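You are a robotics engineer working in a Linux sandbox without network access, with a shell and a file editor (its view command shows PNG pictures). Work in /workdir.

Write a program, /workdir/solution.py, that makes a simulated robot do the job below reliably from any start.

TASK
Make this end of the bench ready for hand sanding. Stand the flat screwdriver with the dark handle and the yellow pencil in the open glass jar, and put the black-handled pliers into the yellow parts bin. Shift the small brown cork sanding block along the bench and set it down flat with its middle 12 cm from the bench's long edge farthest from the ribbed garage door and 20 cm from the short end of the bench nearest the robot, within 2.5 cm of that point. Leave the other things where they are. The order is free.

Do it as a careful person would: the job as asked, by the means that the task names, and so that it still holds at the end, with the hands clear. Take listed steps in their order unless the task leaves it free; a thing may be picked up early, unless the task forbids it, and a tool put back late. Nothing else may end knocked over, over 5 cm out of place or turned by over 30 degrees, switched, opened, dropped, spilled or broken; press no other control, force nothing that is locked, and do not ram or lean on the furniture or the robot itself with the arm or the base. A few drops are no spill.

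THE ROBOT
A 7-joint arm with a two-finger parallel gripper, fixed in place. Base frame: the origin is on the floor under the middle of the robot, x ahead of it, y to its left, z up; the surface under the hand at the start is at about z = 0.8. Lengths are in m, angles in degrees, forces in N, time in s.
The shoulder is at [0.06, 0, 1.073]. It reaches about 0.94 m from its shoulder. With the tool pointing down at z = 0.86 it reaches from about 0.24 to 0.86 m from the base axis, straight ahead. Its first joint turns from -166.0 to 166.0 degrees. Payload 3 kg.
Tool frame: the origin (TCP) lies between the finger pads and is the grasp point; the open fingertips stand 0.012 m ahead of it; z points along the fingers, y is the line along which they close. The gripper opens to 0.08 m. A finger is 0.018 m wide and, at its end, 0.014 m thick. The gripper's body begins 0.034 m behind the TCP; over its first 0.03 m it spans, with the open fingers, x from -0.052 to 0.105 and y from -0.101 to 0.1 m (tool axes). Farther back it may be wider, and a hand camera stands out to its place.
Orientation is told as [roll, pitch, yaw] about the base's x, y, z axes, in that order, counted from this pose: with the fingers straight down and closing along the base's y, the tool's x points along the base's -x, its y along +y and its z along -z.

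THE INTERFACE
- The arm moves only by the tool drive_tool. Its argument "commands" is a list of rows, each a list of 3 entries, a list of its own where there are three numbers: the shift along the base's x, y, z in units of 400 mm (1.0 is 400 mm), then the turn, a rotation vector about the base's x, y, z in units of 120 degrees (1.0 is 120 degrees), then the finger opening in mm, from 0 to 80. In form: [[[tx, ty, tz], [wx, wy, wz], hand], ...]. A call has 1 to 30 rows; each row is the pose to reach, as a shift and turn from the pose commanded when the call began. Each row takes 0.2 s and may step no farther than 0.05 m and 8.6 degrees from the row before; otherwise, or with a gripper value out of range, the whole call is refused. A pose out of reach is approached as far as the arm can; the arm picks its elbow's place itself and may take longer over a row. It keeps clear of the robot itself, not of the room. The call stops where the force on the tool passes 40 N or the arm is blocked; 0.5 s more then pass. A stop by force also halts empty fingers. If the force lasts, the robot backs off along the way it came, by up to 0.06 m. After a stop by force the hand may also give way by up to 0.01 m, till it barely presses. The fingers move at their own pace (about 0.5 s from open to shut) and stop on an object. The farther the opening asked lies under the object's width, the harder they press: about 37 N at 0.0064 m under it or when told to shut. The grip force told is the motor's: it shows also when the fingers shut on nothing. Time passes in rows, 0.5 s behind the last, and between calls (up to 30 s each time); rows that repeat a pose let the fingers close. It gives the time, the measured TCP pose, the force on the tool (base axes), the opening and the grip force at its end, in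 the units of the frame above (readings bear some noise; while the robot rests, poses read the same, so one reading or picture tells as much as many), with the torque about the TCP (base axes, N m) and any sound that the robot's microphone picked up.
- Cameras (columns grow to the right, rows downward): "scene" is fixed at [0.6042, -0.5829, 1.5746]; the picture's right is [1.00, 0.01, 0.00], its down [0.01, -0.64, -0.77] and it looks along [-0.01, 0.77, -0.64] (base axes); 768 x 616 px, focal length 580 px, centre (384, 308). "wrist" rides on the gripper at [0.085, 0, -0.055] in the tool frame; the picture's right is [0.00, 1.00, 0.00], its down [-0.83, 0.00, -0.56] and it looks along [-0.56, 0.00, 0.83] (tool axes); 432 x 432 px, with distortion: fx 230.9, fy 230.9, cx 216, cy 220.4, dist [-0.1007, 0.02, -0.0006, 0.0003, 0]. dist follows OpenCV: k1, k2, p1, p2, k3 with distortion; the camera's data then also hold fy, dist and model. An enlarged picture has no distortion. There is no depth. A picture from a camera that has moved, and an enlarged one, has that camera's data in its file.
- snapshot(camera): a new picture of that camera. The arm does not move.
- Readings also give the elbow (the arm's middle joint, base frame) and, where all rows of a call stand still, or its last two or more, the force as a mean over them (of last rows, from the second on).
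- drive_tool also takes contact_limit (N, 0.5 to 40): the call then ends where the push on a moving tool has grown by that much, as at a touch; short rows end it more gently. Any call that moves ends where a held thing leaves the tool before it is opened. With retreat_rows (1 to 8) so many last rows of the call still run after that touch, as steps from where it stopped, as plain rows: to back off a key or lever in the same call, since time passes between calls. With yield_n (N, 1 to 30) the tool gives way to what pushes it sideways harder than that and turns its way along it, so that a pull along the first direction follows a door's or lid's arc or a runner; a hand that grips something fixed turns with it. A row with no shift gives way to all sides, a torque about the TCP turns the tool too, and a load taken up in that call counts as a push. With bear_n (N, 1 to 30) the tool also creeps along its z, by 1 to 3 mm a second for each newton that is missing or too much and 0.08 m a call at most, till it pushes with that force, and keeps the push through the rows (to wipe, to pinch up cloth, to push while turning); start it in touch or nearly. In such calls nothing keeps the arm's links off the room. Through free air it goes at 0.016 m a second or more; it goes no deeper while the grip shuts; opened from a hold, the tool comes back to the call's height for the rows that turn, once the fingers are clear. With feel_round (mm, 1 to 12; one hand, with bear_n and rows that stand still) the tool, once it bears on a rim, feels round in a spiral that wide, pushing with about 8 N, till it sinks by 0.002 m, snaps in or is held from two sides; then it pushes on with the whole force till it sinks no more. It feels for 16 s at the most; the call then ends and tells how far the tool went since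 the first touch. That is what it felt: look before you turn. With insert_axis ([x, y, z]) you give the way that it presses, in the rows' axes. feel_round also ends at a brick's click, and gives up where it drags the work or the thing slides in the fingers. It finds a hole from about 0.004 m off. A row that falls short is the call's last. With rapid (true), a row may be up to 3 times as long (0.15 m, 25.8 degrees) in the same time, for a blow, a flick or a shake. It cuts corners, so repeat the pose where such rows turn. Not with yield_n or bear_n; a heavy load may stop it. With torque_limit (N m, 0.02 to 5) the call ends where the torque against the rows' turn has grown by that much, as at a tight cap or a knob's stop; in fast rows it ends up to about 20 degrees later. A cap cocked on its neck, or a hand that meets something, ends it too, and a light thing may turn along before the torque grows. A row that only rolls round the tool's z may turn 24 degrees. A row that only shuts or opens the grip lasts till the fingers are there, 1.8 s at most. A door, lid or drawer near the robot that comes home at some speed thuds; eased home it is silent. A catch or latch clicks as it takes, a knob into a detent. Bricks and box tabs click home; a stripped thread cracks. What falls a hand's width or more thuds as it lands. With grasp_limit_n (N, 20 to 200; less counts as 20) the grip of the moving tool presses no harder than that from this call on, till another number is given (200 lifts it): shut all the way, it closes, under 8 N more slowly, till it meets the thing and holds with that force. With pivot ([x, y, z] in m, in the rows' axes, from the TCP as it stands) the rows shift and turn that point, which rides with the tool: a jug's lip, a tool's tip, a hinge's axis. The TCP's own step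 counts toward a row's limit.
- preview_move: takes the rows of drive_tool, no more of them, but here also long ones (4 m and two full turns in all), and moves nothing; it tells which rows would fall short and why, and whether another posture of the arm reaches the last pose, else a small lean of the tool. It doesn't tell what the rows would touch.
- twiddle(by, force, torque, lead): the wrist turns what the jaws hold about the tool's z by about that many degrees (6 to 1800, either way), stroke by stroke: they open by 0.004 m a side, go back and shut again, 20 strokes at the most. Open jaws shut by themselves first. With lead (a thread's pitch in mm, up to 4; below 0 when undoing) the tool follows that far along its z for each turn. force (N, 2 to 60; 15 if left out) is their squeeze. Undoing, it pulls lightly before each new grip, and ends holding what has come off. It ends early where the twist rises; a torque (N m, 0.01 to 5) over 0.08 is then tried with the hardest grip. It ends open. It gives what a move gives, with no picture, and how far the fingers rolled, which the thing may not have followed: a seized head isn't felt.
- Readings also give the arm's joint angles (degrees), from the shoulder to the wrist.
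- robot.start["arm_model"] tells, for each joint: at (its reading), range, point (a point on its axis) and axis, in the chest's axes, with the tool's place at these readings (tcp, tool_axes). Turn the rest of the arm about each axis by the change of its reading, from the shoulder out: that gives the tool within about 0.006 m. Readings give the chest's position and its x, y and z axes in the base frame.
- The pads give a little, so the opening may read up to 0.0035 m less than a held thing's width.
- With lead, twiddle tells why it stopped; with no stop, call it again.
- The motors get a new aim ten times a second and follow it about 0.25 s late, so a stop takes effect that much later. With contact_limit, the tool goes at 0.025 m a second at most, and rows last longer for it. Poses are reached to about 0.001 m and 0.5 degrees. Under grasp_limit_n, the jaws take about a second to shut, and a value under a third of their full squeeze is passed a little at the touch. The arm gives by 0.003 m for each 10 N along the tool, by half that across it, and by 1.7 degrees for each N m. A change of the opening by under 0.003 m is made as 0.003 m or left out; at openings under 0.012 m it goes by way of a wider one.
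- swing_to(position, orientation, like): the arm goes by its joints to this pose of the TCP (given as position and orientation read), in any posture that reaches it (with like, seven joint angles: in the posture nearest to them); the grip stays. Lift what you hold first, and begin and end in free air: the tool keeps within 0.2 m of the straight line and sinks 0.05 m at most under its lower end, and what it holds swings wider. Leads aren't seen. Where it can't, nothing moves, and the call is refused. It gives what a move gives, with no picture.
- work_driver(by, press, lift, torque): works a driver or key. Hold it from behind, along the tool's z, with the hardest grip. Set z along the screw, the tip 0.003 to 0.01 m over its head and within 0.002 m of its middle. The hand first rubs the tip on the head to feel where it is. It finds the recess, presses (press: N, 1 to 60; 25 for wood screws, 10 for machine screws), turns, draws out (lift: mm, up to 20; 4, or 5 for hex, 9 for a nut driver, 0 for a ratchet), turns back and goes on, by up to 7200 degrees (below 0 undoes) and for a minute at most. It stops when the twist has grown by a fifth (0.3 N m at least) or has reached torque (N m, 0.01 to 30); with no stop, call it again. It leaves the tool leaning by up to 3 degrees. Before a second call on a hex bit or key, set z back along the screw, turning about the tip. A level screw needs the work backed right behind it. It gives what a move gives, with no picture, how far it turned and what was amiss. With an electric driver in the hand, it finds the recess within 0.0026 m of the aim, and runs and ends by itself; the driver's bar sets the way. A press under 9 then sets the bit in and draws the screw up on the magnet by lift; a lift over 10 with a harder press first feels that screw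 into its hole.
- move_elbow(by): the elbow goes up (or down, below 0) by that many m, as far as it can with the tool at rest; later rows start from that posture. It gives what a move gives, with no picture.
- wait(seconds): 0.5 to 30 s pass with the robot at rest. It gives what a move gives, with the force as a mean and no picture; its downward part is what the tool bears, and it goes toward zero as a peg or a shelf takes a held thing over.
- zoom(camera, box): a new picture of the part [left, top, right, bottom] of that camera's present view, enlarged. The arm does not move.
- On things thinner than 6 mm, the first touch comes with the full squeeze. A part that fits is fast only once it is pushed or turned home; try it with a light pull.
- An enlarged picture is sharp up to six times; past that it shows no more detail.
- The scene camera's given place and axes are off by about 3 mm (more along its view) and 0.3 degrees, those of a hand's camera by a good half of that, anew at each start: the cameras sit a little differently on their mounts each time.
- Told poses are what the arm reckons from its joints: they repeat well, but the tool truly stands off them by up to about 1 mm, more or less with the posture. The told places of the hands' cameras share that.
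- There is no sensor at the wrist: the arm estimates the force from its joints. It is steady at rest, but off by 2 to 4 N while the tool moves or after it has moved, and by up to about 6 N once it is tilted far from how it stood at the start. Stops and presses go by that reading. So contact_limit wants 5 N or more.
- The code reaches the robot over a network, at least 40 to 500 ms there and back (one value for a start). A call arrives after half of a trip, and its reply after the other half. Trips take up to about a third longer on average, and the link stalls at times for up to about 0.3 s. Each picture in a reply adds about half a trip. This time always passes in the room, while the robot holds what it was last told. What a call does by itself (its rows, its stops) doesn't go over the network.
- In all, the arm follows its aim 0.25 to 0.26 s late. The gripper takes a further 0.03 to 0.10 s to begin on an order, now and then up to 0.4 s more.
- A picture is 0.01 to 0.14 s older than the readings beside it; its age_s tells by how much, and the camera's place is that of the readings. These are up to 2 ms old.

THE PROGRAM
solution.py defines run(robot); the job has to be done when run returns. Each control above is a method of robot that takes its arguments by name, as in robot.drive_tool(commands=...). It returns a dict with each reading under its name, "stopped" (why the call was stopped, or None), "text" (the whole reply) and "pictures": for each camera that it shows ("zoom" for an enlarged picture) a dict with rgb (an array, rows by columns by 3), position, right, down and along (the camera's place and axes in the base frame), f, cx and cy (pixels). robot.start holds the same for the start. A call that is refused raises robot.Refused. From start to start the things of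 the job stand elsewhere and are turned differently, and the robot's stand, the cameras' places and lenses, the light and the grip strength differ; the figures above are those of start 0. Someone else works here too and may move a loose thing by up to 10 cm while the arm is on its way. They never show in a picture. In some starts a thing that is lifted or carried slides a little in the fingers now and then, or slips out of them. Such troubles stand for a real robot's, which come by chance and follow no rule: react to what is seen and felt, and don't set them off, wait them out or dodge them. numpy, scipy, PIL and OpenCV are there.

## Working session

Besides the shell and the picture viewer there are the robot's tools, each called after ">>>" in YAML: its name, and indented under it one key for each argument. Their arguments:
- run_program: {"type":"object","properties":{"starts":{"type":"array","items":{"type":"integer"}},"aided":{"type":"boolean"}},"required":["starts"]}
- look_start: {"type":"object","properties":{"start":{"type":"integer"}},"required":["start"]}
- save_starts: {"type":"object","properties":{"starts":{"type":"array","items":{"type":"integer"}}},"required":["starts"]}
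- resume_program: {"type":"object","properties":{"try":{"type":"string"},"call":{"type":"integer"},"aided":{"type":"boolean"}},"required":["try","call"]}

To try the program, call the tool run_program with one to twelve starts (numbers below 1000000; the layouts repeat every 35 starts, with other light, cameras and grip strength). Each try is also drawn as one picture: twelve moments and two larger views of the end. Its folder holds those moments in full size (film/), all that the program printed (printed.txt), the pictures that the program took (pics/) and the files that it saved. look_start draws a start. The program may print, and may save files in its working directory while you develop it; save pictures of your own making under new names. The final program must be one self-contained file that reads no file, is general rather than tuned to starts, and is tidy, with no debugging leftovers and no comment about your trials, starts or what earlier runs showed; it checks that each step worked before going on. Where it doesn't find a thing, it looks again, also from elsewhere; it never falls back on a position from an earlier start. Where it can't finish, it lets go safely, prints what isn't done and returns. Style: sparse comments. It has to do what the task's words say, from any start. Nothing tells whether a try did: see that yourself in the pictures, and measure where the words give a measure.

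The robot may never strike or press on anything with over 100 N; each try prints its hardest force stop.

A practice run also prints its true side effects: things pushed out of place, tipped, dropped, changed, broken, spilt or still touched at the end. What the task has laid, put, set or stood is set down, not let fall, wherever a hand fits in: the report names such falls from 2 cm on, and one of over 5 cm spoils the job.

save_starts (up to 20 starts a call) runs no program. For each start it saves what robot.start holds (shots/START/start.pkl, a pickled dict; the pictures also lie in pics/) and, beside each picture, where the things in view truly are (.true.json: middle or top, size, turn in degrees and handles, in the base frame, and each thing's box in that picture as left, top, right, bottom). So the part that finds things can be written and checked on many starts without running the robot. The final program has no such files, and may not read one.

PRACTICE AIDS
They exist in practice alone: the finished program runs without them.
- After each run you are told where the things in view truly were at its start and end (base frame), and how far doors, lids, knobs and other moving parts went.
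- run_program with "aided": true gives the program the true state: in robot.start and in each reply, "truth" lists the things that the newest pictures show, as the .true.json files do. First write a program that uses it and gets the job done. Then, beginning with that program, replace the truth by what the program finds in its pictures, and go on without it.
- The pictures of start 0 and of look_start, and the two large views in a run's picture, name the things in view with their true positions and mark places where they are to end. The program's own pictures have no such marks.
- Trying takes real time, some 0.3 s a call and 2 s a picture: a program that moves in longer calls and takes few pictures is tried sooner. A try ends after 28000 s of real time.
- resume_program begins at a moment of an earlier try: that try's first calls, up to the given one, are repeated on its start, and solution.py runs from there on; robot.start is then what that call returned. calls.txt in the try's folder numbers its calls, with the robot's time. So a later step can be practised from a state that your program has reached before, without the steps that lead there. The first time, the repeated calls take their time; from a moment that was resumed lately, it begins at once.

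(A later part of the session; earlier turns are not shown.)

View /workdir/v.png

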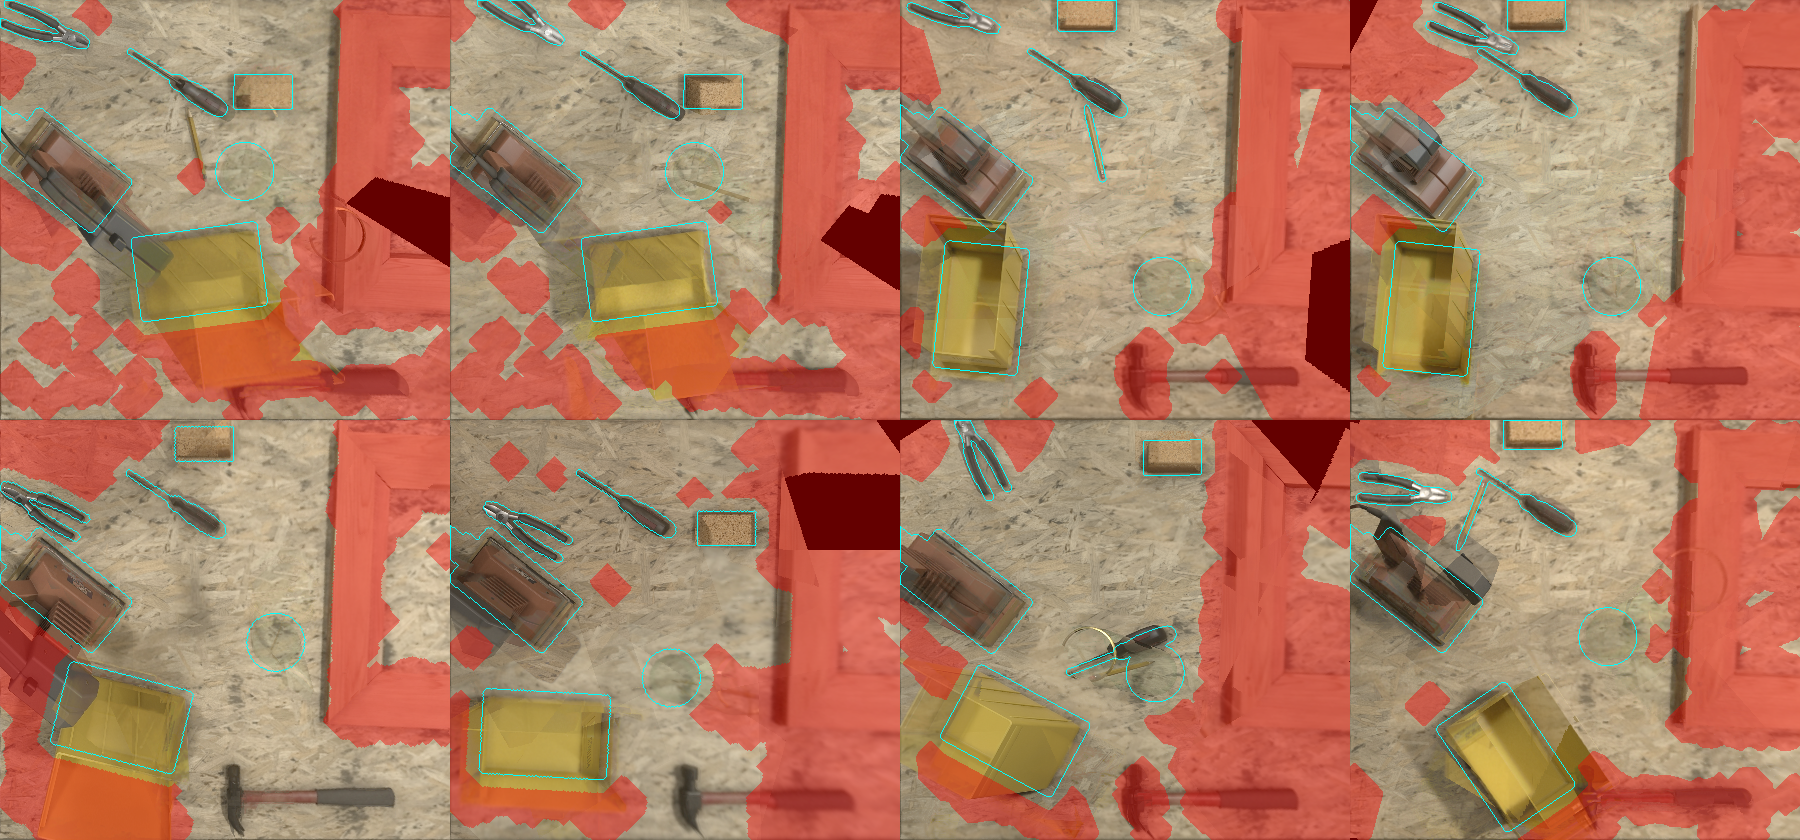

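```bash
cd /workdir; wc -l src/*; cat final.sh build.sh; cat src/a_head.py src/b_arm.py
```

```text
   94 src/a_head.py
  181 src/b_arm.py
  127 src/c_shapes.py
  400 src/d_plan.py
  153 src/e_view.py
  155 src/f_bench.py
  263 src/g_things.py
  497 src/h_job.py
 1870 total
#!/bin/bash
cd /workdir; python - <<'PY'
import glob,ast
s='\n\n\n'.join(open(f).read().strip('\n') for f in sorted(glob.glob('src/[a-y]_*.py')))+'\n'
ast.parse(s); open('solution.py','w').write(s)
PY
#!/bin/bash
cd /workdir; cat src/[a-y]_*.py dev/spy.py > solution.py; python -m pyflakes solution.py 2>/dev/null; python -c "import ast;ast.parse(open('solution.py').read())"
"""Tidy the end of the bench: pencil and screwdriver into the jar, pliers into the bin, cork block to its place."""
import contextlib

import cv2
import numpy as np
from scipy import ndimage, optimize, spatial
from scipy.spatial.transform import Rotation

UP = np.array([0.0, 0.0, 1.0])
TOOL_DOWN = np.diag([-1.0, 1.0, -1.0])

BENCH_Z = 0.8
BENCH_WIDTH = 0.84
GOAL_FROM_END, GOAL_FROM_EDGE = 0.20, 0.12
JAR_HEIGHT, JAR_FLOOR, JAR_MOUTH, JAR_RADIUS = 0.158, 0.007, 0.041, 0.048
BIN_LENGTH, BIN_WIDTH, BIN_HEIGHT, BIN_LIP, BIN_FLOOR = 0.235, 0.15, 0.125, 0.07, 0.003
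BLOCK_LENGTH, BLOCK_WIDTH, BLOCK_HEIGHT = 0.11, 0.062, 0.03


class Trouble(Exception):
    """A step did not work out; the job may try it again."""


class Slip(Trouble):
    """A thing has left the fingers."""


# ---------------------------------------------------------------- geometry

def turn(axis, angle):
    """Rigid transforms for turns about the x, y or z axis."""
    angle = np.asarray(angle, float)
    i, j = {"x": (1, 2), "y": (2, 0), "z": (0, 1)}[axis]
    out = np.tile(np.eye(4), angle.shape + (1, 1))
    out[..., i, i] = out[..., j, j] = np.cos(angle)
    out[..., j, i], out[..., i, j] = np.sin(angle), -np.sin(angle)
    return out


def shift(x=0.0, y=0.0, z=0.0):
    offset = np.stack(np.broadcast_arrays(x, y, z), -1)
    out = np.tile(np.eye(4), offset.shape[:-1] + (1, 1))
    out[..., :3, 3] = offset
    return out


def frame(rotation, position):
    out = np.eye(4)
    out[:3, :3], out[:3, 3] = rotation, position
    return out


def flat(x, y, heading=0.0):
    """Frame on the bench top."""
    return shift(x, y, BENCH_Z) @ turn("z", heading)


def heading(pose):
    return np.arctan2(pose[..., 1, 0], pose[..., 0, 0])


def apply(pose, points):
    return np.asarray(points) @ np.swapaxes(pose[..., :3, :3], -1, -2) + pose[..., None, :3, 3]


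def unit(v):
    return v / np.maximum(np.linalg.norm(v, axis=-1, keepdims=True), 1e-9)


def rotvec(a, b):
    """Rotation vector, in base axes, that turns pose a into pose b."""
    return Rotation.from_matrix(b[..., :3, :3] @ np.swapaxes(a[..., :3, :3], -1, -2)).as_rotvec()


def apart(a, b):
    return np.linalg.norm(b[..., :3, 3] - a[..., :3, 3], axis=-1), np.linalg.norm(rotvec(a, b), axis=-1)


def blend(a, b, t):
    return frame(Rotation.from_rotvec(t * rotvec(a, b)).as_matrix() @ a[:3, :3], (1 - t) * a[:3, 3] + t * b[:3, 3])


def combos(*values):
    return [v.ravel() for v in np.meshgrid(*values, indexing="ij")]


def span(low, high, step):
    return np.linspace(low, high, int(np.ceil(abs(high - low) / step - 1e-6)) + 1)


def circle(count):
    angle = np.arange(count) * 2 * np.pi / count
    return np.c_[np.cos(angle), np.sin(angle), np.zeros(count)]


# ---------------------------------------------------------------- arm

FELL_SHORT = "the arm fell short"
WRIST_BEHIND_TOOL, WRIST_OFF_AXIS = 0.21, 0.088
EASY_STRETCH, FULL_STRETCH = 0.7, 0.711


class Kinematics:
    def __init__(self, start):
        model = start["arm_model"]
        chest = frame(np.array(start["chest axes"]).T, start["chest position"])
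        self.points = apply(chest, model["point"])
        self.axes = unit(np.array(model["axis"]) @ chest[:3, :3].T)
        self.tool = chest @ frame(Rotation.from_matrix(np.array(model["tool_axes"]).T).as_matrix(), model["tcp"])
        self.at = np.radians(model["at"])
        self.low, self.high = np.radians(model["range"]).T
        self.low[3] = np.radians(44)  # the elbow stays short of full stretch
        self.shoulder = self.points[1]

    def forward(self, q):
        """Tool poses, joint points and joint axes for rows of joint angles."""
        pose = np.tile(np.eye(4), (len(q), 1, 1))
        points, axes = [], []
        for point, axis, angle in zip(self.points, self.axes, (q - self.at).T):
            points.append(pose[:, :3, :3] @ point + pose[:, :3, 3])
            axes.append(pose[:, :3, :3] @ axis)
            step = np.tile(np.eye(4), (len(q), 1, 1))
            step[:, :3, :3] = Rotation.from_rotvec(angle[:, None] * axis).as_matrix()
            step[:, :3, 3] = point - step[:, :3, :3] @ point
            pose = pose @ step
        return pose @ self.tool, np.stack(points, 1), np.stack(axes, 1)

    def bearing(self, points):
        return np.arctan2(points[..., 1] - self.shoulder[1], points[..., 0] - self.shoulder[0])

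    def stretch(self, poses):
        """The least distance from shoulder to wrist that each pose takes."""
        offset = self.shoulder - poses[..., :3, 3] + WRIST_BEHIND_TOOL * poses[..., :3, 2]
        along = (offset * poses[..., :3, 2]).sum(-1)
        return np.hypot(along, np.linalg.norm(np.cross(offset, poses[..., :3, 2]), axis=-1) - WRIST_OFF_AXIS)

    def raised(self, poses, heights):
        """The poses higher up, and drawn in where that would overstretch the arm."""
        limit = np.maximum(self.stretch(poses), EASY_STRETCH)
        poses = shift(z=heights) @ poses
        inward = unit((self.shoulder - poses[..., :3, 3]) * [1, 1, 0])
        for _ in range(3):
            poses[..., :3, 3] += inward * np.maximum(0, self.stretch(poses) - limit)[..., None]
        return poses

    def solve(self, poses, seed=None):
        """Elbow-up joint angles for the poses, and how awkward each is (infinite when out of reach)."""
        if seed is None:
            bearing = self.bearing(poses[:, :3, 3] - 0.2 * poses[:, :3, 2])
            r = poses[:, :3, :3] @ TOOL_DOWN
            yaw = np.arctan2(r[:, 1, 0] - r[:, 0, 1], r[:, 0, 0] + r[:, 1, 1])
            middle = (self.low[6] + self.high[6]) / 2
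            q = np.tile(np.radians([0.0, 10, 0, 105, 0, 65, 0]), (len(poses), 1))
            q[:, 0], q[:, 6] = bearing, (bearing - yaw - middle + np.pi) % (2 * np.pi) - np.pi + middle
        else:
            q = np.array(np.broadcast_to(seed, (len(poses), 7)))
        for step in range(36):
            tool, points, axes = self.forward(q)
            error = np.c_[poses[:, :3, 3] - tool[:, :3, 3], 0.3 * rotvec(tool, poses)]
            jacobian = np.concatenate([np.cross(axes, tool[:, None, :3, 3] - points), 0.3 * axes], 2)
            ease = -q * np.array([0, 0, 0.5, 0, 0.08, 0, 0]) * (step < 26)
            error -= np.einsum("nji,nj->ni", jacobian, ease)
            normal = np.swapaxes(jacobian, 1, 2) @ jacobian + 1e-4 * np.eye(6)
            move = ease + (jacobian @ np.linalg.solve(normal, error[..., None]))[..., 0]
            q = np.clip(q + move / np.maximum(1, np.abs(move).max(1, keepdims=True) / 0.3), self.low, self.high)
        distance, angle = apart(self.forward(q)[0], poses)
        room = np.degrees(np.minimum(q - self.low, self.high - q))
        cost = (np.maximum(0, 1 - room / [25, 25, 25, 14, 25, 60, 35]) ** 2 @ [1, 1, 1, 1, 1, 3, 2]
                + 0.2 * q[:, 4] ** 2 + 0.2 * q[:, 2] ** 2)
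        reached = (distance < 0.001) & (angle < 0.01) & (np.delete(room, 3, 1).min(1) > 6)
        return q, np.where(reached, cost, np.inf)

    def solids(self, q):
        """Convex hulls round the links, for blanking them out of pictures."""
        tool, points, _ = (a[0] for a in self.forward(q[None]))
        ball = np.vstack([circle(8), circle(8)[:, [0, 2, 1]], circle(8)[:, [2, 0, 1]]])
        knots = [points[1] - 0.33 * UP, points[1], points[3], points[5], points[6], tool[:3, 3] - 0.14 * tool[:3, 2]]
        radii = (0.11, 0.115, 0.115, 0.1, 0.07, 0.055)
        return [np.vstack([knots[k] + radii[k] * ball, knots[k + 1] + radii[k + 1] * ball]) for k in range(5)]

    def links(self, q):
        """Points on the underside of the wrist and forearm."""
        _, points, axes = self.forward(q)
        elbow, wrist, side = points[:, 3], points[:, 5], axes[:, 5]
        balls = [(wrist + k * side, 0.058) for k in (-0.075, 0, 0.075)]
        balls += [(wrist + t * (elbow - wrist) + k * side, 0.05) for t in (0.25, 0.5, 0.8) for k in (-0.06, 0.06)]
        shell = np.vstack([circle(10), circle(8) * 0.7 - UP * 0.71, -UP])
        return np.concatenate([centre[:, None] + radius * shell for centre, radius in balls], 1)


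class Arm:
    def __init__(self, robot):
        self.robot = robot
        self.kinematics = Kinematics(robot.start)
        self.grip = 0.08
        self.read(robot.start)

    def read(self, reply, aim=None):
        orientation = Rotation.from_euler("xyz", reply["orientation"], degrees=True).as_matrix()
        self.pose = frame(orientation @ TOOL_DOWN, reply["position"])
        self.joints = np.radians(reply["joint angles"])
        self.opening = reply["opening"]
        self.aim = self.pose
        if aim is not None and not reply["stopped"] and self.is_at(aim):
            self.aim = aim
        return reply["stopped"]

    def is_at(self, pose):
        distance, angle = apart(self.pose, pose)
        return distance < 0.005 and angle < 0.035

    def rows(self, poses):
        return [[((p[:3, 3] - self.aim[:3, 3]) / 0.4).tolist(), (np.degrees(rotvec(self.aim, p)) / 120).tolist(),
                 float(np.clip(self.grip * 1000, 0, 80))] for p in poses]

    def follow(self, poses, step=0.035, **options):
        """Drive through the poses; gives the reason if the arm stopped early."""
        path, last = [], self.aim
        for pose in poses:
            distance, angle = apart(last, pose)
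            count = int(max(distance / step, angle / np.radians(7))) + 1
            path += [blend(last, pose, (k + 1) / count) for k in range(count)]
            last = pose
        while path:
            part = path[:30]
            part = part[:next((k for k, p in enumerate(part) if apart(self.aim, p)[1] > 2.9), 30)]
            path = path[len(part):]
            stopped = self.read(self.robot.drive_tool(commands=self.rows(part), **options), part[-1])
            if stopped:
                return stopped
            if not self.is_at(part[-1]):
                self.read(self.robot.wait(seconds=0.5), part[-1])
                if not self.is_at(part[-1]):
                    return FELL_SHORT
        return None

    def set_grip(self, opening):
        self.grip = opening
        self.follow([self.aim] * 4)

    def open_on_the_way(self, poses, opening):
        """Drive through a few close poses, opening the fingers half way."""
        rows = self.rows(poses[:len(poses) // 2])
        self.grip = opening
        self.read(self.robot.drive_tool(commands=rows + self.rows(poses[len(poses) // 2:])))

    def lift_elbow(self, joints):
        """Bring the elbow back up if it has sunk well under where it is in the given posture."""
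        planned, now = self.kinematics.forward(np.array([joints, self.joints]))[1][:, 3, 2]
        if now < planned - 0.04:
            self.read(self.robot.move_elbow(by=float(planned - now)), self.aim)

    def swing(self, pose, joints):
        angles = Rotation.from_matrix(pose[:3, :3] @ TOOL_DOWN).as_euler("xyz", degrees=True)
        try:
            reply = self.robot.swing_to(position=pose[:3, 3].tolist(), orientation=angles.tolist(),
                                        like=np.degrees(joints).tolist())
        except self.robot.Refused as refusal:
            return str(refusal)
        return self.read(reply, pose) or (None if self.is_at(pose) else FELL_SHORT)

    def is_wound_up(self):
        """Whether the hand is high and the elbow far back and to one side, where the robot's own body may trap it."""
        return self.pose[2, 3] > BENCH_Z + 0.3 and self.joints[1] < -0.6 and abs(self.joints[2]) > 0.6

    def unwind(self, pose):
        """Swing to a pose in the usual posture; if there is no way, first open the elbow, then stand the arm up."""
        goal = self.kinematics.solve(pose[None])[0][0]
        for elbow, lean in ((50, 1), (25, 0)):
            if self.swing(pose, goal) is None:
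                return
            q = self.joints * [1, lean, 1, 1, 1, 1, 1]
            q[3] = np.radians(elbow)
            self.swing(self.kinematics.forward(q[None])[0][0], q)
        self.swing(pose, goal)
```

```bash
cd /workdir; cat src/c_shapes.py src/d_plan.py
```

```text
# ---------------------------------------------------------------- shapes

def tapered_box(levels, step):
    """Surface points of a solid given as (z, x_low, x_high, y_low, y_high) levels."""
    levels = np.array(levels, float)
    points = []
    for k, (a, b) in enumerate(zip(levels, levels[1:])):
        ts = span(0, 1, step / abs(b[0] - a[0]))
        for t in ts:
            z, x0, x1, y0, y1 = a + t * (b - a)
            x, y = combos(span(x0, x1, step), span(y0, y1, step))
            cap = (k == 0 and t == 0) or (k == len(levels) - 2 and t == 1)
            keep = cap | np.isin(x, (x0, x1)) | np.isin(y, (y0, y1))
            points.append(np.c_[x, y, np.full(len(x), z)][keep])
    return np.vstack(points)


FINGER = tapered_box([(0.012, -0.009, 0.009, 0, 0.0148), (-0.005, -0.009, 0.009, 0, 0.015),
                      (-0.022, -0.0105, 0.0105, 0.012, 0.0265), (-0.034, -0.0105, 0.0105, 0.012, 0.0265)], 0.0065)
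PALM = np.vstack([
    tapered_box([(-0.034, -0.019, 0.019, -0.1, 0.1), (-0.05, -0.023, 0.023, -0.104, 0.104)], 0.009),
    tapered_box([(-0.06, -0.025, 0.025, -0.104, 0.104), (-0.1, -0.032, 0.032, -0.104, 0.104),
                 (-0.16, -0.04, 0.04, -0.1, 0.1)], 0.022)])
FITTINGS = [
    tapered_box([(-0.044, -0.053, -0.03, -0.017, 0.017), (-0.084, -0.053, -0.03, -0.017, 0.017)], 0.01),
    tapered_box([(-0.048, 0.085, 0.1, -0.014, 0.014), (-0.06, 0.073, 0.107, -0.014, 0.014),
                 (-0.09, 0.073, 0.107, -0.014, 0.014)], 0.012),
    np.array([(0.03 + 0.045 * t, y, -0.087 + 0.02 * t) for t in span(0, 1, 0.2) for y in (-0.006, 0.006)]),
    np.vstack([0.048 * circle(14) + z * UP for z in span(-0.1, -0.29, 0.03)])]
HAND_BODY = np.vstack([PALM] + FITTINGS)
PAD_Z = 0.0035
CAMERA = frame(np.array([[0, 1, 0], [-0.829, 0, -0.559], [-0.559, 0, 0.829]]).T, [0.085, 0, -0.055])


def fingers(opening):
    finger = FINGER + [0, opening / 2, 0]
    return [finger, finger * [1, -1, 1]]


def hand_points(opening):
    return np.vstack(fingers(opening) + [HAND_BODY])


class Tool:
    """A long thing made of tubes, each a list of (x, y, radius) stations; +x is its working end."""

    def __init__(self, name, tubes, axis_height, pitch=0.0):
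        self.name = name
        self.tubes = [np.array(t, float) for t in tubes]
        self.resting = shift(z=axis_height) @ turn("y", pitch)
        self.reach = max(t[:, 0].max() for t in self.tubes)
        self.balls = np.vstack([np.c_[[np.interp(span(t[0, 0], t[-1, 0], 0.004), t[:, 0], c) for c in t.T]].T
                                for t in self.tubes])

    def points(self, grow=0.0):
        around = np.roll(circle(8), 1, axis=1)
        return np.vstack([[x, y, 0] + (r + grow) * around for x, y, r in self.balls[::2].tolist() + [self.balls[-1]]])

    def width(self, x):
        near = self.balls[np.abs(self.balls[:, 0] - x) < 0.008]
        return 2 * (np.abs(near[:, 1]) + near[:, 2]).max() if len(near) else 0.0


PENCIL = Tool("pencil", [[(-0.0735, 0, 0.0036), (0.057, 0, 0.0038), (0.0735, 0, 0.0008)]], 0.0037)
SCREWDRIVER = Tool("screwdriver", [[
    (-0.1075, 0, 0.009), (-0.103, 0, 0.0135), (-0.085, 0, 0.0157), (-0.043, 0, 0.0157), (-0.02, 0, 0.0108),
    (-0.006, 0, 0.0125), (0.003, 0, 0.008), (0.005, 0, 0.003), (0.1075, 0, 0.003)]], 0.0125, np.radians(3))
PLIERS = Tool("pliers", [
    [(-0.0865, 0.0205 * k, 0.0058), (-0.04, 0.0208 * k, 0.0062), (-0.01, 0.0185 * k, 0.0066),
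     (0.013, 0.0145 * k, 0.0068), (0.016, 0.0135 * k, 0.004), (0.036, 0.007 * k, 0.005),
     (0.069, 0.0062 * k, 0.0062), (0.0865, 0.0035 * k, 0.0035)] for k in (-1, 1)], 0.0075)

# Boxes (x_low, x_high, y_low, y_high, height) in the thing's own frame.
BLOCK_BOXES = [(-BLOCK_LENGTH / 2, BLOCK_LENGTH / 2, -BLOCK_WIDTH / 2, BLOCK_WIDTH / 2, BLOCK_HEIGHT)]
SANDER_BOXES = [(-0.065, 0.122, -0.055, 0.055, 0.05), (-0.02, 0.12, -0.04, 0.04, 0.177),
                (-0.115, 0, -0.022, 0.022, 0.165), (-0.085, 0.138, -0.058, 0.058, 0.026),
                (-0.18, -0.11, -0.012, 0.012, 0.13)]
BIN_BOXES = [(-0.1175, 0.1175, -0.075, -0.068, BIN_HEIGHT), (-0.1175, 0.1175, 0.068, 0.075, BIN_HEIGHT),
             (-0.1175, -0.105, -0.075, 0.075, BIN_HEIGHT), (0.11, 0.1175, -0.075, 0.075, BIN_HEIGHT),
             (-0.1175, 0.1175, -0.075, 0.075, BIN_FLOOR)]


class Terrain:
    """Heights of whatever the hand has to stay above."""
    CELL, HALF = 0.002, 1.3

    def __init__(self, level=0.0):
        self.heights = np.full((int(2 * self.HALF / self.CELL),) * 2, BENCH_Z + level, np.float32)

    def cells(self, points):
        index = np.clip(((points[..., :2] + self.HALF) / self.CELL).astype(np.int32), 0, len(self.heights) - 1)
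        return index[..., 0], index[..., 1]

    def window(self, pose, radius):
        """The cells round a pose, and their coordinates in its frame."""
        low = np.clip(((pose[:2, 3] - radius + self.HALF) / self.CELL).astype(int), 0, len(self.heights))
        high = np.clip(low + int(2 * radius / self.CELL) + 2, 0, len(self.heights))
        x, y = np.meshgrid(*[(np.arange(a, b) + 0.5) * self.CELL - self.HALF - c
                             for a, b, c in zip(low, high, pose[:2, 3])], indexing="ij")
        c, s = np.cos(heading(pose)), np.sin(heading(pose))
        return self.heights[low[0]:high[0], low[1]:high[1]], c * x + s * y, c * y - s * x

    def add_boxes(self, pose, boxes, side, top):
        cells, x, y = self.window(pose, 1.5 * np.abs(boxes)[:, :4].max() + side)
        for x0, x1, y0, y1, height in boxes:
            inside = np.hypot(x - np.clip(x, x0, x1), y - np.clip(y, y0, y1)) <= side
            cells[inside] = np.maximum(cells[inside], BENCH_Z + height + (top if height > 0.01 else 0))

    def add_ring(self, pose, inner, outer, height):
        cells, x, y = self.window(pose, outer)
        inside = (np.hypot(x, y) >= inner) & (np.hypot(x, y) <= outer)
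        cells[inside] = np.maximum(cells[inside], BENCH_Z + height)

    def add_tool(self, pose, tool, side, top):
        for centre, radius in zip(apply(pose, tool.balls * [1, 1, 0]), tool.balls[:, 2]):
            self.add_ring(shift(*centre), 0, radius + side, centre[2] - BENCH_Z + radius + top)

    def clearance(self, points):
        """How far each set of points could sink."""
        return (points[..., 2] - self.heights[self.cells(points)]).min(-1)

    def gap(self, poses, points):
        poses, points = poses.reshape(-1, 4, 4).astype(np.float32), points.astype(np.float32)
        return np.concatenate([self.clearance(apply(poses[k:k + 400], points)) for k in range(0, len(poses), 400)]
                              + [np.zeros(0)])



# ---------------------------------------------------------------- planning

TOOLS = {tool.name: tool for tool in (PENCIL, SCREWDRIVER, PLIERS)}
CONTAINERS = {"pencil": "jar", "screwdriver": "jar", "pliers": "bin"}
HELD_WIDTHS = {"pencil": (0.003, 0.011), "screwdriver": (0.018, 0.036), "pliers": (0.018, 0.062),
               "block": (0.054, 0.074)}
OPEN_TO_TAKE = {"pencil": 0.026, "screwdriver": 0.05, "pliers": 0.076, "block": 0.08}
OPEN_TO_LEAVE = {"pencil": 0.014, "screwdriver": 0.046, "pliers": 0.066, "block": 0.08}
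TRAVEL_HEIGHT, LOW_LIFT = 0.18, 0.015
SAFE_FROM_EDGE = 0.13
PIVOT = np.radians(7)


def body_points(name, grow=0.0):
    if name in TOOLS:
        return TOOLS[name].points(grow)
    x, y = BLOCK_LENGTH / 2 + grow, BLOCK_WIDTH / 2 + grow
    return tapered_box([(0, -x, x, -y, y), (BLOCK_HEIGHT, -x, x, -y, y)], 0.01)


def resting(name):
    return TOOLS[name].resting if name in TOOLS else np.eye(4)


def half_length(name):
    return TOOLS[name].reach if name in TOOLS else BLOCK_LENGTH / 2


def loaded_hand(name, hold):
    return np.vstack([hand_points(OPEN_TO_LEAVE[name]), apply(np.linalg.inv(hold), body_points(name))])


def holds(name, stations, tilts, skews=(0,), offsets=(0,)):
    """Tool poses in the frame of a lying thing, for pads at the stations and fingers leaning by the tilts."""
    station, tilt, skew, offset, flip = combos(stations, np.radians(tilts), np.radians(skews), offsets, (0, np.pi))
    corner = 0.0085 * np.cos(tilt) + 0.009 * np.abs(np.sin(tilt))
    middle = {"pencil": 0, "screwdriver": 0.012, "pliers": 0, "block": 0.015}[name]
    pads = shift(station, offset, np.maximum(middle, corner + 0.001))
    poses = pads @ turn("z", skew) @ turn("y", -tilt) @ turn("z", flip) @ frame(TOOL_DOWN, PAD_Z * UP)
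    return np.linalg.inv(resting(name)) @ poses


# Holds by one end reach down into a container; holds near the middle carry a thing from place to place.
END_HOLDS = {
    "pencil": np.vstack([holds("pencil", [-0.059], [0, 20, 32, 45]), holds("pencil", [0.048], [-32, -45])]),
    "screwdriver": holds("screwdriver", [-0.075], [-15, 0, 15, 30, 42]),
    "pliers": holds("pliers", [-0.066], [0, 15, 30, 42]),
}
LEVEL_HOLDS = {
    "pencil": holds("pencil", [0, -0.03, 0.03, -0.055, 0.05], [0, -20, 20, -40, 40], [0, -20, 20]),
    "screwdriver": holds("screwdriver", [-0.045, -0.08, -0.012], [0, -20, 20, -40, 40], [0, -15, 15]),
    "pliers": np.vstack([holds("pliers", [-0.015, -0.04, -0.07], [0, -20, 20, -40, 40], [0, -10, 10]),
                         holds("pliers", [0.05], [0, -20, 20, -40, 40], [0, -15, 15], [0, -0.017, 0.017])]),
    "block": holds("block", [0, -0.022, 0.022, -0.042, 0.042], [0, -15, 15, -30, 30, -43, 43], [0, -9, 9, -16, 16]),
}


def pads_of(hold):
    return hold[:3, 3] + PAD_Z * hold[:3, 2]


def tilt_of(hold):
    return np.arctan2(hold[0, 2], -hold[2, 2])


def swung(hold, angle):
    """The hold after the thing has turned between the pads; a positive angle lowers its working end."""
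    return shift(*pads_of(hold)) @ turn("y", -angle) @ shift(*-pads_of(hold)) @ hold


def aligned(hold):
    """The hold after a tool has lined itself up between the closing pads."""
    x, y, z = pads_of(hold)
    return shift(x, 0, z) @ turn("z", np.arctan(hold[0, 1] / hold[1, 1])) @ shift(-x, -y, -z) @ hold


def easing(places, hold, tip, steeper, pivot):
    """Tool poses that set a thing's tip down and then lower the rest of it round the tip, to places @ hold.

    On the way the thing's slope lessens by steeper, and it turns between the pads by pivot."""
    lead = np.sign(tip) * PIVOT
    share = np.linspace(1, 0, 7).reshape((-1,) + (1,) * (places.ndim - 2))
    poses = places @ shift(tip) @ turn("y", share * (steeper + lead)) @ shift(-tip)
    return shift(z=0.008 * share ** 4) @ poses @ swung(hold, share * (pivot + lead))


def jar_places(name, hold):
    """Poses of a tool standing on the jar's floor, and how far its middle would sink from each."""
    bearing, lean, foot = combos(np.radians(np.arange(0, 360, 12)), np.radians([-21, -16, -8, 0, 6, 12, 17, 21]),
                                 span(-0.024, 0.024, 0.006))
    end = -np.sign(hold[0, 3])
    poses = (turn("z", bearing) @ shift(foot, 0, JAR_FLOOR + 0.001) @ turn("y", np.pi / 2 - lean)
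             @ turn("z", (end < 0) * np.pi) @ shift(-end * TOOLS[name].reach))
    return poses, 0.075 * (np.cos(lean) - np.cos(0.55)) + 0.05 * np.abs(foot)


def bin_places():
    """Poses of the pliers with the nose on the bin's floor, their slopes, and how far their middle would sink."""
    bearing, slope, x, y, roll = combos(np.radians(np.arange(0, 360, 15)),
                                        np.radians([27, 30, 33, 37, 42, 48, 55, 62, 70]),
                                        span(-0.08, 0.08, 0.02), span(-0.04, 0.04, 0.02),
                                        np.radians([-32, -16, 0, 16, 32]))
    noses = shift(x, y, BIN_FLOOR + 0.003) @ turn("z", bearing)
    poses = noses @ turn("y", slope) @ turn("x", roll) @ shift(-PLIERS.reach)
    handles = np.abs(apply(noses, [(-0.16, 0, 0)])[:, 0, :2]) + 0.02
    leaning = np.clip((handles - [BIN_LENGTH / 2, BIN_WIDTH / 2]).max(1), 0, 0.08)
    return poses, slope, poses[:, 2, 3] + 0.05 * np.hypot(*poses[:, :2, 3].T) + 0.015 * np.abs(roll) + 0.3 * leaning


def cheapest(cost, extra):
    """The least of cost + extra(indices), and its index; extra is worked out only while it can matter."""
    best, order = (np.inf, None), np.argsort(cost)
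    for batch in np.split(order, np.arange(200, len(order), 200))[:15]:
        if not len(batch) or cost[batch[0]] >= best[0] - 0.2:
            break
        total = cost[batch] + extra(batch)
        best = least(best, (total.min(), batch[np.argmin(total)]))
    return best


def least(*plans):
    return min(plans, key=lambda plan: plan[0])


class Planner:
    """Chooses holds and tool poses. Costs are in centimetres of fall, or what is judged as bad as that."""

    def __init__(self, kinematics):
        self.kinematics = kinematics
        self.bench = None
        self.things = {}
        self.standing = {}
        self.clutter = Terrain()
        self.failures = []
        self.margin = 0.011

    def terrain(self, without=None, close=None):
        """Everything but one thing, with a margin; a narrow one round the thing that is being worked on."""
        terrain = Terrain()
        for name, pose in self.things.items():
            side, top = (0.004, 0.004) if name == close else (self.margin, 0.7 * self.margin)
            if name == without:
                continue
            if name in TOOLS:
                terrain.add_tool(pose, TOOLS[name], 0.4 * side, 0.4 * top)
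            elif name == "block":
                terrain.add_boxes(pose, BLOCK_BOXES, 0.4 * side, 0.4 * top)
            elif name == "jar":
                terrain.add_ring(pose, 0, JAR_RADIUS, JAR_FLOOR)
                terrain.add_ring(pose, JAR_MOUTH - side, JAR_RADIUS + self.margin, JAR_HEIGHT + top)
            else:
                terrain.add_boxes(pose, BIN_BOXES if name == "bin" else SANDER_BOXES, side, top)
        if "screwdriver" in self.standing:
            terrain.add_tool(self.things["jar"] @ self.standing["screwdriver"], SCREWDRIVER, self.margin, 0.01)
        return terrain

    def canopy(self):
        """The level above which the hand may travel."""
        canopy = Terrain(TRAVEL_HEIGHT)
        if "sander" in self.things:
            canopy.add_boxes(self.things["sander"], SANDER_BOXES, 0.04, 0.03)
        if "screwdriver" in self.standing:
            canopy.add_ring(self.things["jar"], 0, 0.13, 2 * SCREWDRIVER.reach + 0.025)
        return canopy

    def mark_clutter(self, grid, bare):
        """Treat whatever is neither bare bench nor a known thing as a low obstacle."""
        known = self.terrain()
        near = ndimage.binary_dilation(known.heights[known.cells(grid.points)] > BENCH_Z + 0.001, iterations=14)
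        blobs = ndimage.binary_dilation(ndimage.binary_opening(~bare & ~near, iterations=4), iterations=12) & ~near
        self.clutter = Terrain()
        self.clutter.heights[self.clutter.cells(grid.points[blobs])] = BENCH_Z + 0.035
        self.clutter.heights = ndimage.maximum_filter(self.clutter.heights, 3)

    def from_edge(self, points):
        local = apply(np.linalg.inv(self.bench), points)
        return np.minimum(local[..., 0], BENCH_WIDTH / 2 - np.abs(local[..., 1]))

    def edge_risk(self, points):
        """Cost of lifting a thing from where it could bounce off the bench if it fell."""
        return 200 * np.maximum(0, SAFE_FROM_EDGE - self.from_edge(points)) ** 2

    def fits(self, terrain, poses, points):
        """Which of the tool poses are within reach and clear of everything."""
        free = (self.kinematics.stretch(poses) < FULL_STRETCH) & (poses[:, 2, 2] < -0.1)
        for some in (points[::9], points):
            free[free] = terrain.gap(poses[free], some) > 0
        return free

    def posture(self, terrain, poses, points):
        """Cost of the arm's posture at the poses, and on the way up from them to travel height."""
        q, cost = self.kinematics.solve(poses)
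        cost[terrain.clearance(self.kinematics.links(q)) < 0.012] = np.inf
        from_column = np.linalg.norm(apply(poses, HAND_BODY[::5])[..., :2] - self.kinematics.shoulder[:2], axis=-1)
        cost += np.where(from_column.min(1) < 0.14, np.inf, 20 * np.maximum(0, 0.2 - from_column.min(1)))
        good = np.isfinite(cost)
        if good.any():
            lift = np.maximum(0, -self.canopy().gap(poses[good], points))
            top = self.kinematics.raised(poses[good], lift)
            drawn = np.linalg.norm((top - poses[good])[:, :2, 3], axis=1)
            way = self.kinematics.raised(poses[good][drawn > 0], span(0.15, 1, 0.15)[:, None] * lift[drawn > 0])
            drawn[drawn > 0] += np.where(terrain.gap(way, points).reshape(len(way), -1).min(0) < 0, np.inf, 0)
            cost[good] = np.maximum(cost[good], self.kinematics.solve(top, q[good])[1]) + 10 * drawn
        for failure in self.failures:
            distance, angle = apart(failure, poses)
            cost += 2.5 * ((distance < 0.03) & (angle < 0.25))
        return cost

    def reaching(self, name, poses, terrain):
        """Cost of bringing the open hand down to each of the poses."""
        cost = np.full(len(poses), np.inf)
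        points = hand_points(OPEN_TO_TAKE[name])
        free = self.fits(terrain, poses, points)
        if free.any():
            cluttered = self.clutter.gap(poses[free], HAND_BODY) < 0
            cost[free] = self.posture(terrain, poses[free], points) + 1.5 * cluttered
        return cost

    def taking(self, name, options):
        return self.reaching(name, self.things[name] @ options, self.terrain(close=name))

    def inward(self, name, place, tool):
        """The tool pose, just off the bench, to which a thing near an edge had best be drawn before it is lifted."""
        offsets = np.vstack([distance * circle(24) for distance in span(0.02, 0.16, 0.02)])
        points = np.array([place[:3, 3], tool[:3, 3]])
        cost = self.edge_risk(points + offsets[:, None]).sum(1) + np.linalg.norm(offsets, axis=1)
        useful = cost < self.edge_risk(points).sum() - 0.05
        offsets, cost = offsets[useful], cost[useful]
        terrain, hand, body = self.terrain(), hand_points(OPEN_TO_TAKE[name]), body_points(name, 0.004)
        for share in span(0.125, 1, 0.125):
            moves = shift(*(share * offsets).T)
            poses = shift(z=LOW_LIFT) @ moves @ tool
            free = self.fits(terrain, poses, hand) & (self.clutter.gap(poses, hand) > 0)
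            for obstacles in (terrain, self.clutter):
                free &= obstacles.gap(shift(z=0.008) @ moves @ place, body) > 0
            offsets, cost, poses = offsets[free], cost[free], poses[free]
        if not len(poses):
            return None
        posture = self.posture(terrain, np.vstack([poses, [tool]]), hand)
        cost += 0.3 * np.maximum(0, posture[:-1] - min(posture[-1], 3))
        return poses[np.argmin(cost)] if np.isfinite(cost.min()) else None

    def into_jar(self, name, hold):
        """Cost and way of standing a tool in the jar: tip through the middle of the mouth, then as deep as can be."""
        terrain = self.terrain(name, "jar")
        poses, settle = jar_places(name, hold)
        poses, cost = self.things["jar"] @ poses, 100 * settle
        if name == "screwdriver" and "pencil" in self.standing:
            pencil = apply(self.things["jar"] @ self.standing["pencil"], body_points("pencil"))
            handle = apply(poses, [(-0.02, 0, 0)])[:, 0]
            cost += 60 * np.maximum(0, 0.035 - np.linalg.norm((handle - pencil[pencil[:, 2].argmax()])[:, :2], axis=1))
        tools = shift(z=-0.004) @ poses @ hold
        gap = np.maximum(0, -terrain.gap(tools, hand_points(OPEN_TO_LEAVE[name])))
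        tools = shift(z=gap) @ tools
        tips = tools @ np.linalg.inv(hold) @ shift(-np.sign(hold[0, 3]) * TOOLS[name].reach)
        entries = shift(*(self.things["jar"] @ shift(z=JAR_HEIGHT - 0.01) - tips)[:, :3, 3].T) @ tools
        ways = np.array([entries, shift(z=0.03) @ tools, tools])
        fits = (gap < 0.045) & (self.kinematics.stretch(ways).max(0) < FULL_STRETCH) & (tools[:, 2, 2] < -0.1)
        fits[fits] = terrain.gap(shift(z=0.012) @ poses[fits], body_points(name, 0.003)) > 0
        cost, k = cheapest(np.where(fits, cost + 150 * gap, np.inf), lambda some: np.maximum(
            self.posture(terrain, entries[some], loaded_hand(name, hold)),
            self.posture(terrain, tools[some], hand_points(OPEN_TO_LEAVE[name]))))
        return cost, None if k is None else ways[:, k]

    def into_bin(self, hold, hang, may_sag):
        """Cost and last stretch of the way that lays the pliers in the bin; they sag at slopes under hang."""
        terrain, hand = self.terrain("pliers", "bin"), hand_points(OPEN_TO_LEAVE["pliers"])
        body = body_points("pliers", 0.003)[::3]
        places, slopes, settle = bin_places()
        places = self.things["bin"] @ places
        steeper = np.maximum(PIVOT, hang - slopes)
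        best = (np.inf, None)
        sags, pivots = ([0, 20, 40] if may_sag else [0], [7, 22, 37, 55]) if hang else ([0], [7])
        for sag, pivot in zip(*np.radians(combos(sags, pivots))):
            first, last = swung(hold, sag), swung(hold, sag - pivot)
            cost = 100 * settle + sag + 0.3 * pivot
            k = np.flatnonzero((cost < best[0]) & ((sag == 0) | (steeper > PIVOT)))
            k = k[self.fits(terrain, places[k] @ last, hand)]
            k = k[terrain.gap(shift(z=0.012) @ places[k], body) > 0]
            ways = easing(places[k], last, PLIERS.reach, steeper[k], pivot)
            fits = terrain.gap(shift(z=0.004) @ ways[0] @ np.linalg.inv(first), body) > 0
            for poses in ways[:-1:2]:
                fits[fits] = self.fits(terrain, poses[fits], hand)
            total, at = cheapest(np.where(fits, cost[k], np.inf), lambda some: np.maximum(
                self.posture(terrain, ways[0, some], loaded_hand("pliers", first)),
                self.posture(terrain, ways[-1, some], hand)))
            if total < best[0]:
                best = (total, ways[:, at])
        return best

    def putting(self, name, hold, hang=0.0, may_sag=False):
        return self.into_bin(hold, hang, may_sag) if name == "pliers" else self.into_jar(name, hold)

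    def free_places(self, name, around):
        """Poses on the bench, round the given points, at which the thing could lie, and the cost of each."""
        x, y, angle = combos(span(-0.12, 0.12, 0.04), span(-0.12, 0.12, 0.04), np.radians(np.arange(0, 360, 20)))
        poses = np.vstack([flat(point[0] + x, point[1] + y, angle) for point in around])
        near, far = (body_points(name, grow)[::3] * [1, 1, 0] + 0.0015 * UP for grow in (0.012, 0.035))
        terrain = self.terrain(name)
        poses = poses[(self.from_edge(apply(poses, near)).min(1) > 0.025) & (terrain.gap(poses, near) > 0)]
        cost = 4 * (self.clutter.gap(poses, near) < 0) + (terrain.gap(poses, far) < 0) + self.edge_risk(poses[:, :3, 3])
        return poses @ resting(name), cost + 3 * np.linalg.norm(poses[:, :3, 3] - around[0], axis=1)

    def carrying(self, name, places, place_cost):
        """Moving a thing level to one of the places: cost, hold and place."""
        options, terrain = LEVEL_HOLDS[name], self.terrain(name)
        skew, tilt, station, offset = np.abs(options[:, (0, 0, 0, 1), (1, 2, 3, 3)]).T
        take_cost = self.taking(name, options) + 6 * skew + 0.5 * tilt + 15 * station + 80 * offset
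        best = (np.inf, None, None)
        for k in np.argsort(take_cost):
            if not len(places) or take_cost[k] + np.min(place_cost) >= best[0] - 0.05:
                break
            hold = aligned(options[k]) if name in TOOLS else options[k]
            total = take_cost[k] + place_cost + self.reaching(name, places @ hold, terrain)
            best = least(best, (total.min(), options[k], places[np.argmin(total)]))
        return best

    def laying(self, name, level, sag, places, cost):
        """The last stretch of the way that lays a thing, sagged or not, on the bench; it ends a little too low."""
        terrain, hand = self.terrain(), hand_points(OPEN_TO_TAKE[name])
        if abs(sag) > PIVOT:
            ways = easing(places, level, np.sign(sag) * half_length(name), sag, sag)
        else:
            ways = shift(z=[[0.02], [0]]) @ places @ level
        fits = terrain.gap(shift(z=0.005) @ places, body_points(name)) > 0
        for poses in ways:
            fits[fits] = self.fits(terrain, shift(z=0.003) @ poses[fits], hand)
        total, k = cheapest(np.where(fits, cost, np.inf), lambda some: np.maximum(
            self.posture(terrain, ways[0, some], hand), self.posture(terrain, ways[-1, some], hand)))
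        if k is None or np.isinf(total):
            raise Trouble(f"found no room to set the {name} down")
        return np.vstack([ways[:, k], shift(z=[-0.008]) @ ways[-1, k]])

    def for_tool(self, name, spare, may_move):
        """The hold to take a tool by, and the places to lay it first if it cannot go straight in."""
        options = END_HOLDS[name]
        put = np.array([self.putting(name, hold)[0] for hold in options])
        direct = put + self.taking(name, options)
        plan = (direct.min(), options[np.argmin(direct)], None)
        if may_move and direct.min() > put.min() + 3:
            places, cost = self.free_places(name, [spare, self.things[name][:3, 3]])
            terrain = self.terrain(name)
            cost += np.min([put[k] + self.reaching(name, places @ options[k], terrain) for k in np.argsort(put)[:4]], 0)
            few = np.argsort(cost)[:200]
            total, hold, _ = self.carrying(name, places[few], cost[few] + 1.5)
            plan = least(plan, (total, hold, (places[few], cost[few])))
        if np.isinf(plan[0]):
            raise Trouble(f"found no way to bring the {name} into the {CONTAINERS[name]}")
        return plan[1:]

    def for_block(self, goal):
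        """The hold to take the block by, and its poses at the goal; it had best lie along the bench."""
        angle = np.radians(np.arange(0, 360, 15))
        places = flat(*goal[:2], heading(self.bench) + angle)
        free = self.terrain("block").gap(shift(z=0.001) @ places, body_points("block")) > 0
        places, cost = places[free], 0.3 * np.abs(np.sin(angle[free]))
        total, hold, _ = self.carrying("block", places, cost)
        if np.isinf(total):
            raise Trouble("found no way to bring the block to its place")
        return hold, (places, cost)

    def viewpoint(self, spot, roll):
        """A tool pose from which the wrist camera looks down on a spot."""
        lean, spin, distance = combos(np.radians(span(-20, 50, 10)), roll + np.radians(span(-40, 40, 20)), (0.42, 0.48))
        poses = (shift(*spot) @ turn("z", self.kinematics.bearing(spot)) @ turn("y", -lean) @ turn("z", spin)
                 @ shift(z=distance) @ turn("y", np.radians(15)) @ frame(TOOL_DOWN, 0) @ shift(*-CAMERA[:3, 3]))
        cost = self.kinematics.solve(poses)[1] + 3 * lean ** 2 + 0.5 * (spin - roll) ** 2
        cost += 20 * np.maximum(0, 0.3 - np.linalg.norm(poses[:, :2, 3] - self.kinematics.shoulder[:2], axis=1))
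        cost[apply(poses, HAND_BODY)[..., 2].min(1) < BENCH_Z + 0.26] = np.inf
        return poses[np.argmin(cost)] if np.isfinite(cost.min()) else None

    def route(self, start, joints, goal, points):
        """Poses up from the start and across, at travel height, to above the goal."""
        canopy = self.canopy()

        def lifted(poses, seeds):
            for _ in range(2):
                poses = self.kinematics.raised(poses, np.maximum(0, -canopy.gap(poses, points)))
            q, cost = self.kinematics.solve(poses, seeds)
            low_links = np.maximum(0, -0.015 - canopy.clearance(self.kinematics.links(q)))
            return self.kinematics.raised(poses, low_links), q, cost

        ends, q, _ = lifted(np.array([start, goal]), np.vstack([joints, self.kinematics.solve(goal[None])[0]]))
        t = np.linspace(0, 1, int(np.abs(q[1] - q[0]).max() / 0.12 + apart(*ends)[0] / 0.08) + 2)[:, None]
        seeds = q[0] + t * (q[1] - q[0])
        by_joints = self.kinematics.forward(seeds)[0]
        by_joints[[0, -1]] = ends
        straight = by_joints.copy()
        straight[:, :3, 3] = ends[0, :3, 3] + t * (ends[1, :3, 3] - ends[0, :3, 3])
        offset = straight[:, :2, 3] - self.kinematics.shoulder[:2]
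        radius = np.linalg.norm(offset, axis=1, keepdims=True)
        straight[:, :2, 3] += unit(offset) * np.maximum(0, min(radius[0, 0], radius[-1, 0], 0.38) - radius)
        path, _, cost = lifted(straight, seeds)
        if np.isinf(cost[1:-1]).any():
            path = lifted(by_joints, seeds)[0]
        heights = path[:, 2, 3]
        path[1:-1] = self.kinematics.raised(path, ndimage.maximum_filter1d(heights, 3) - heights)[1:-1]
        return path, q[1]
```

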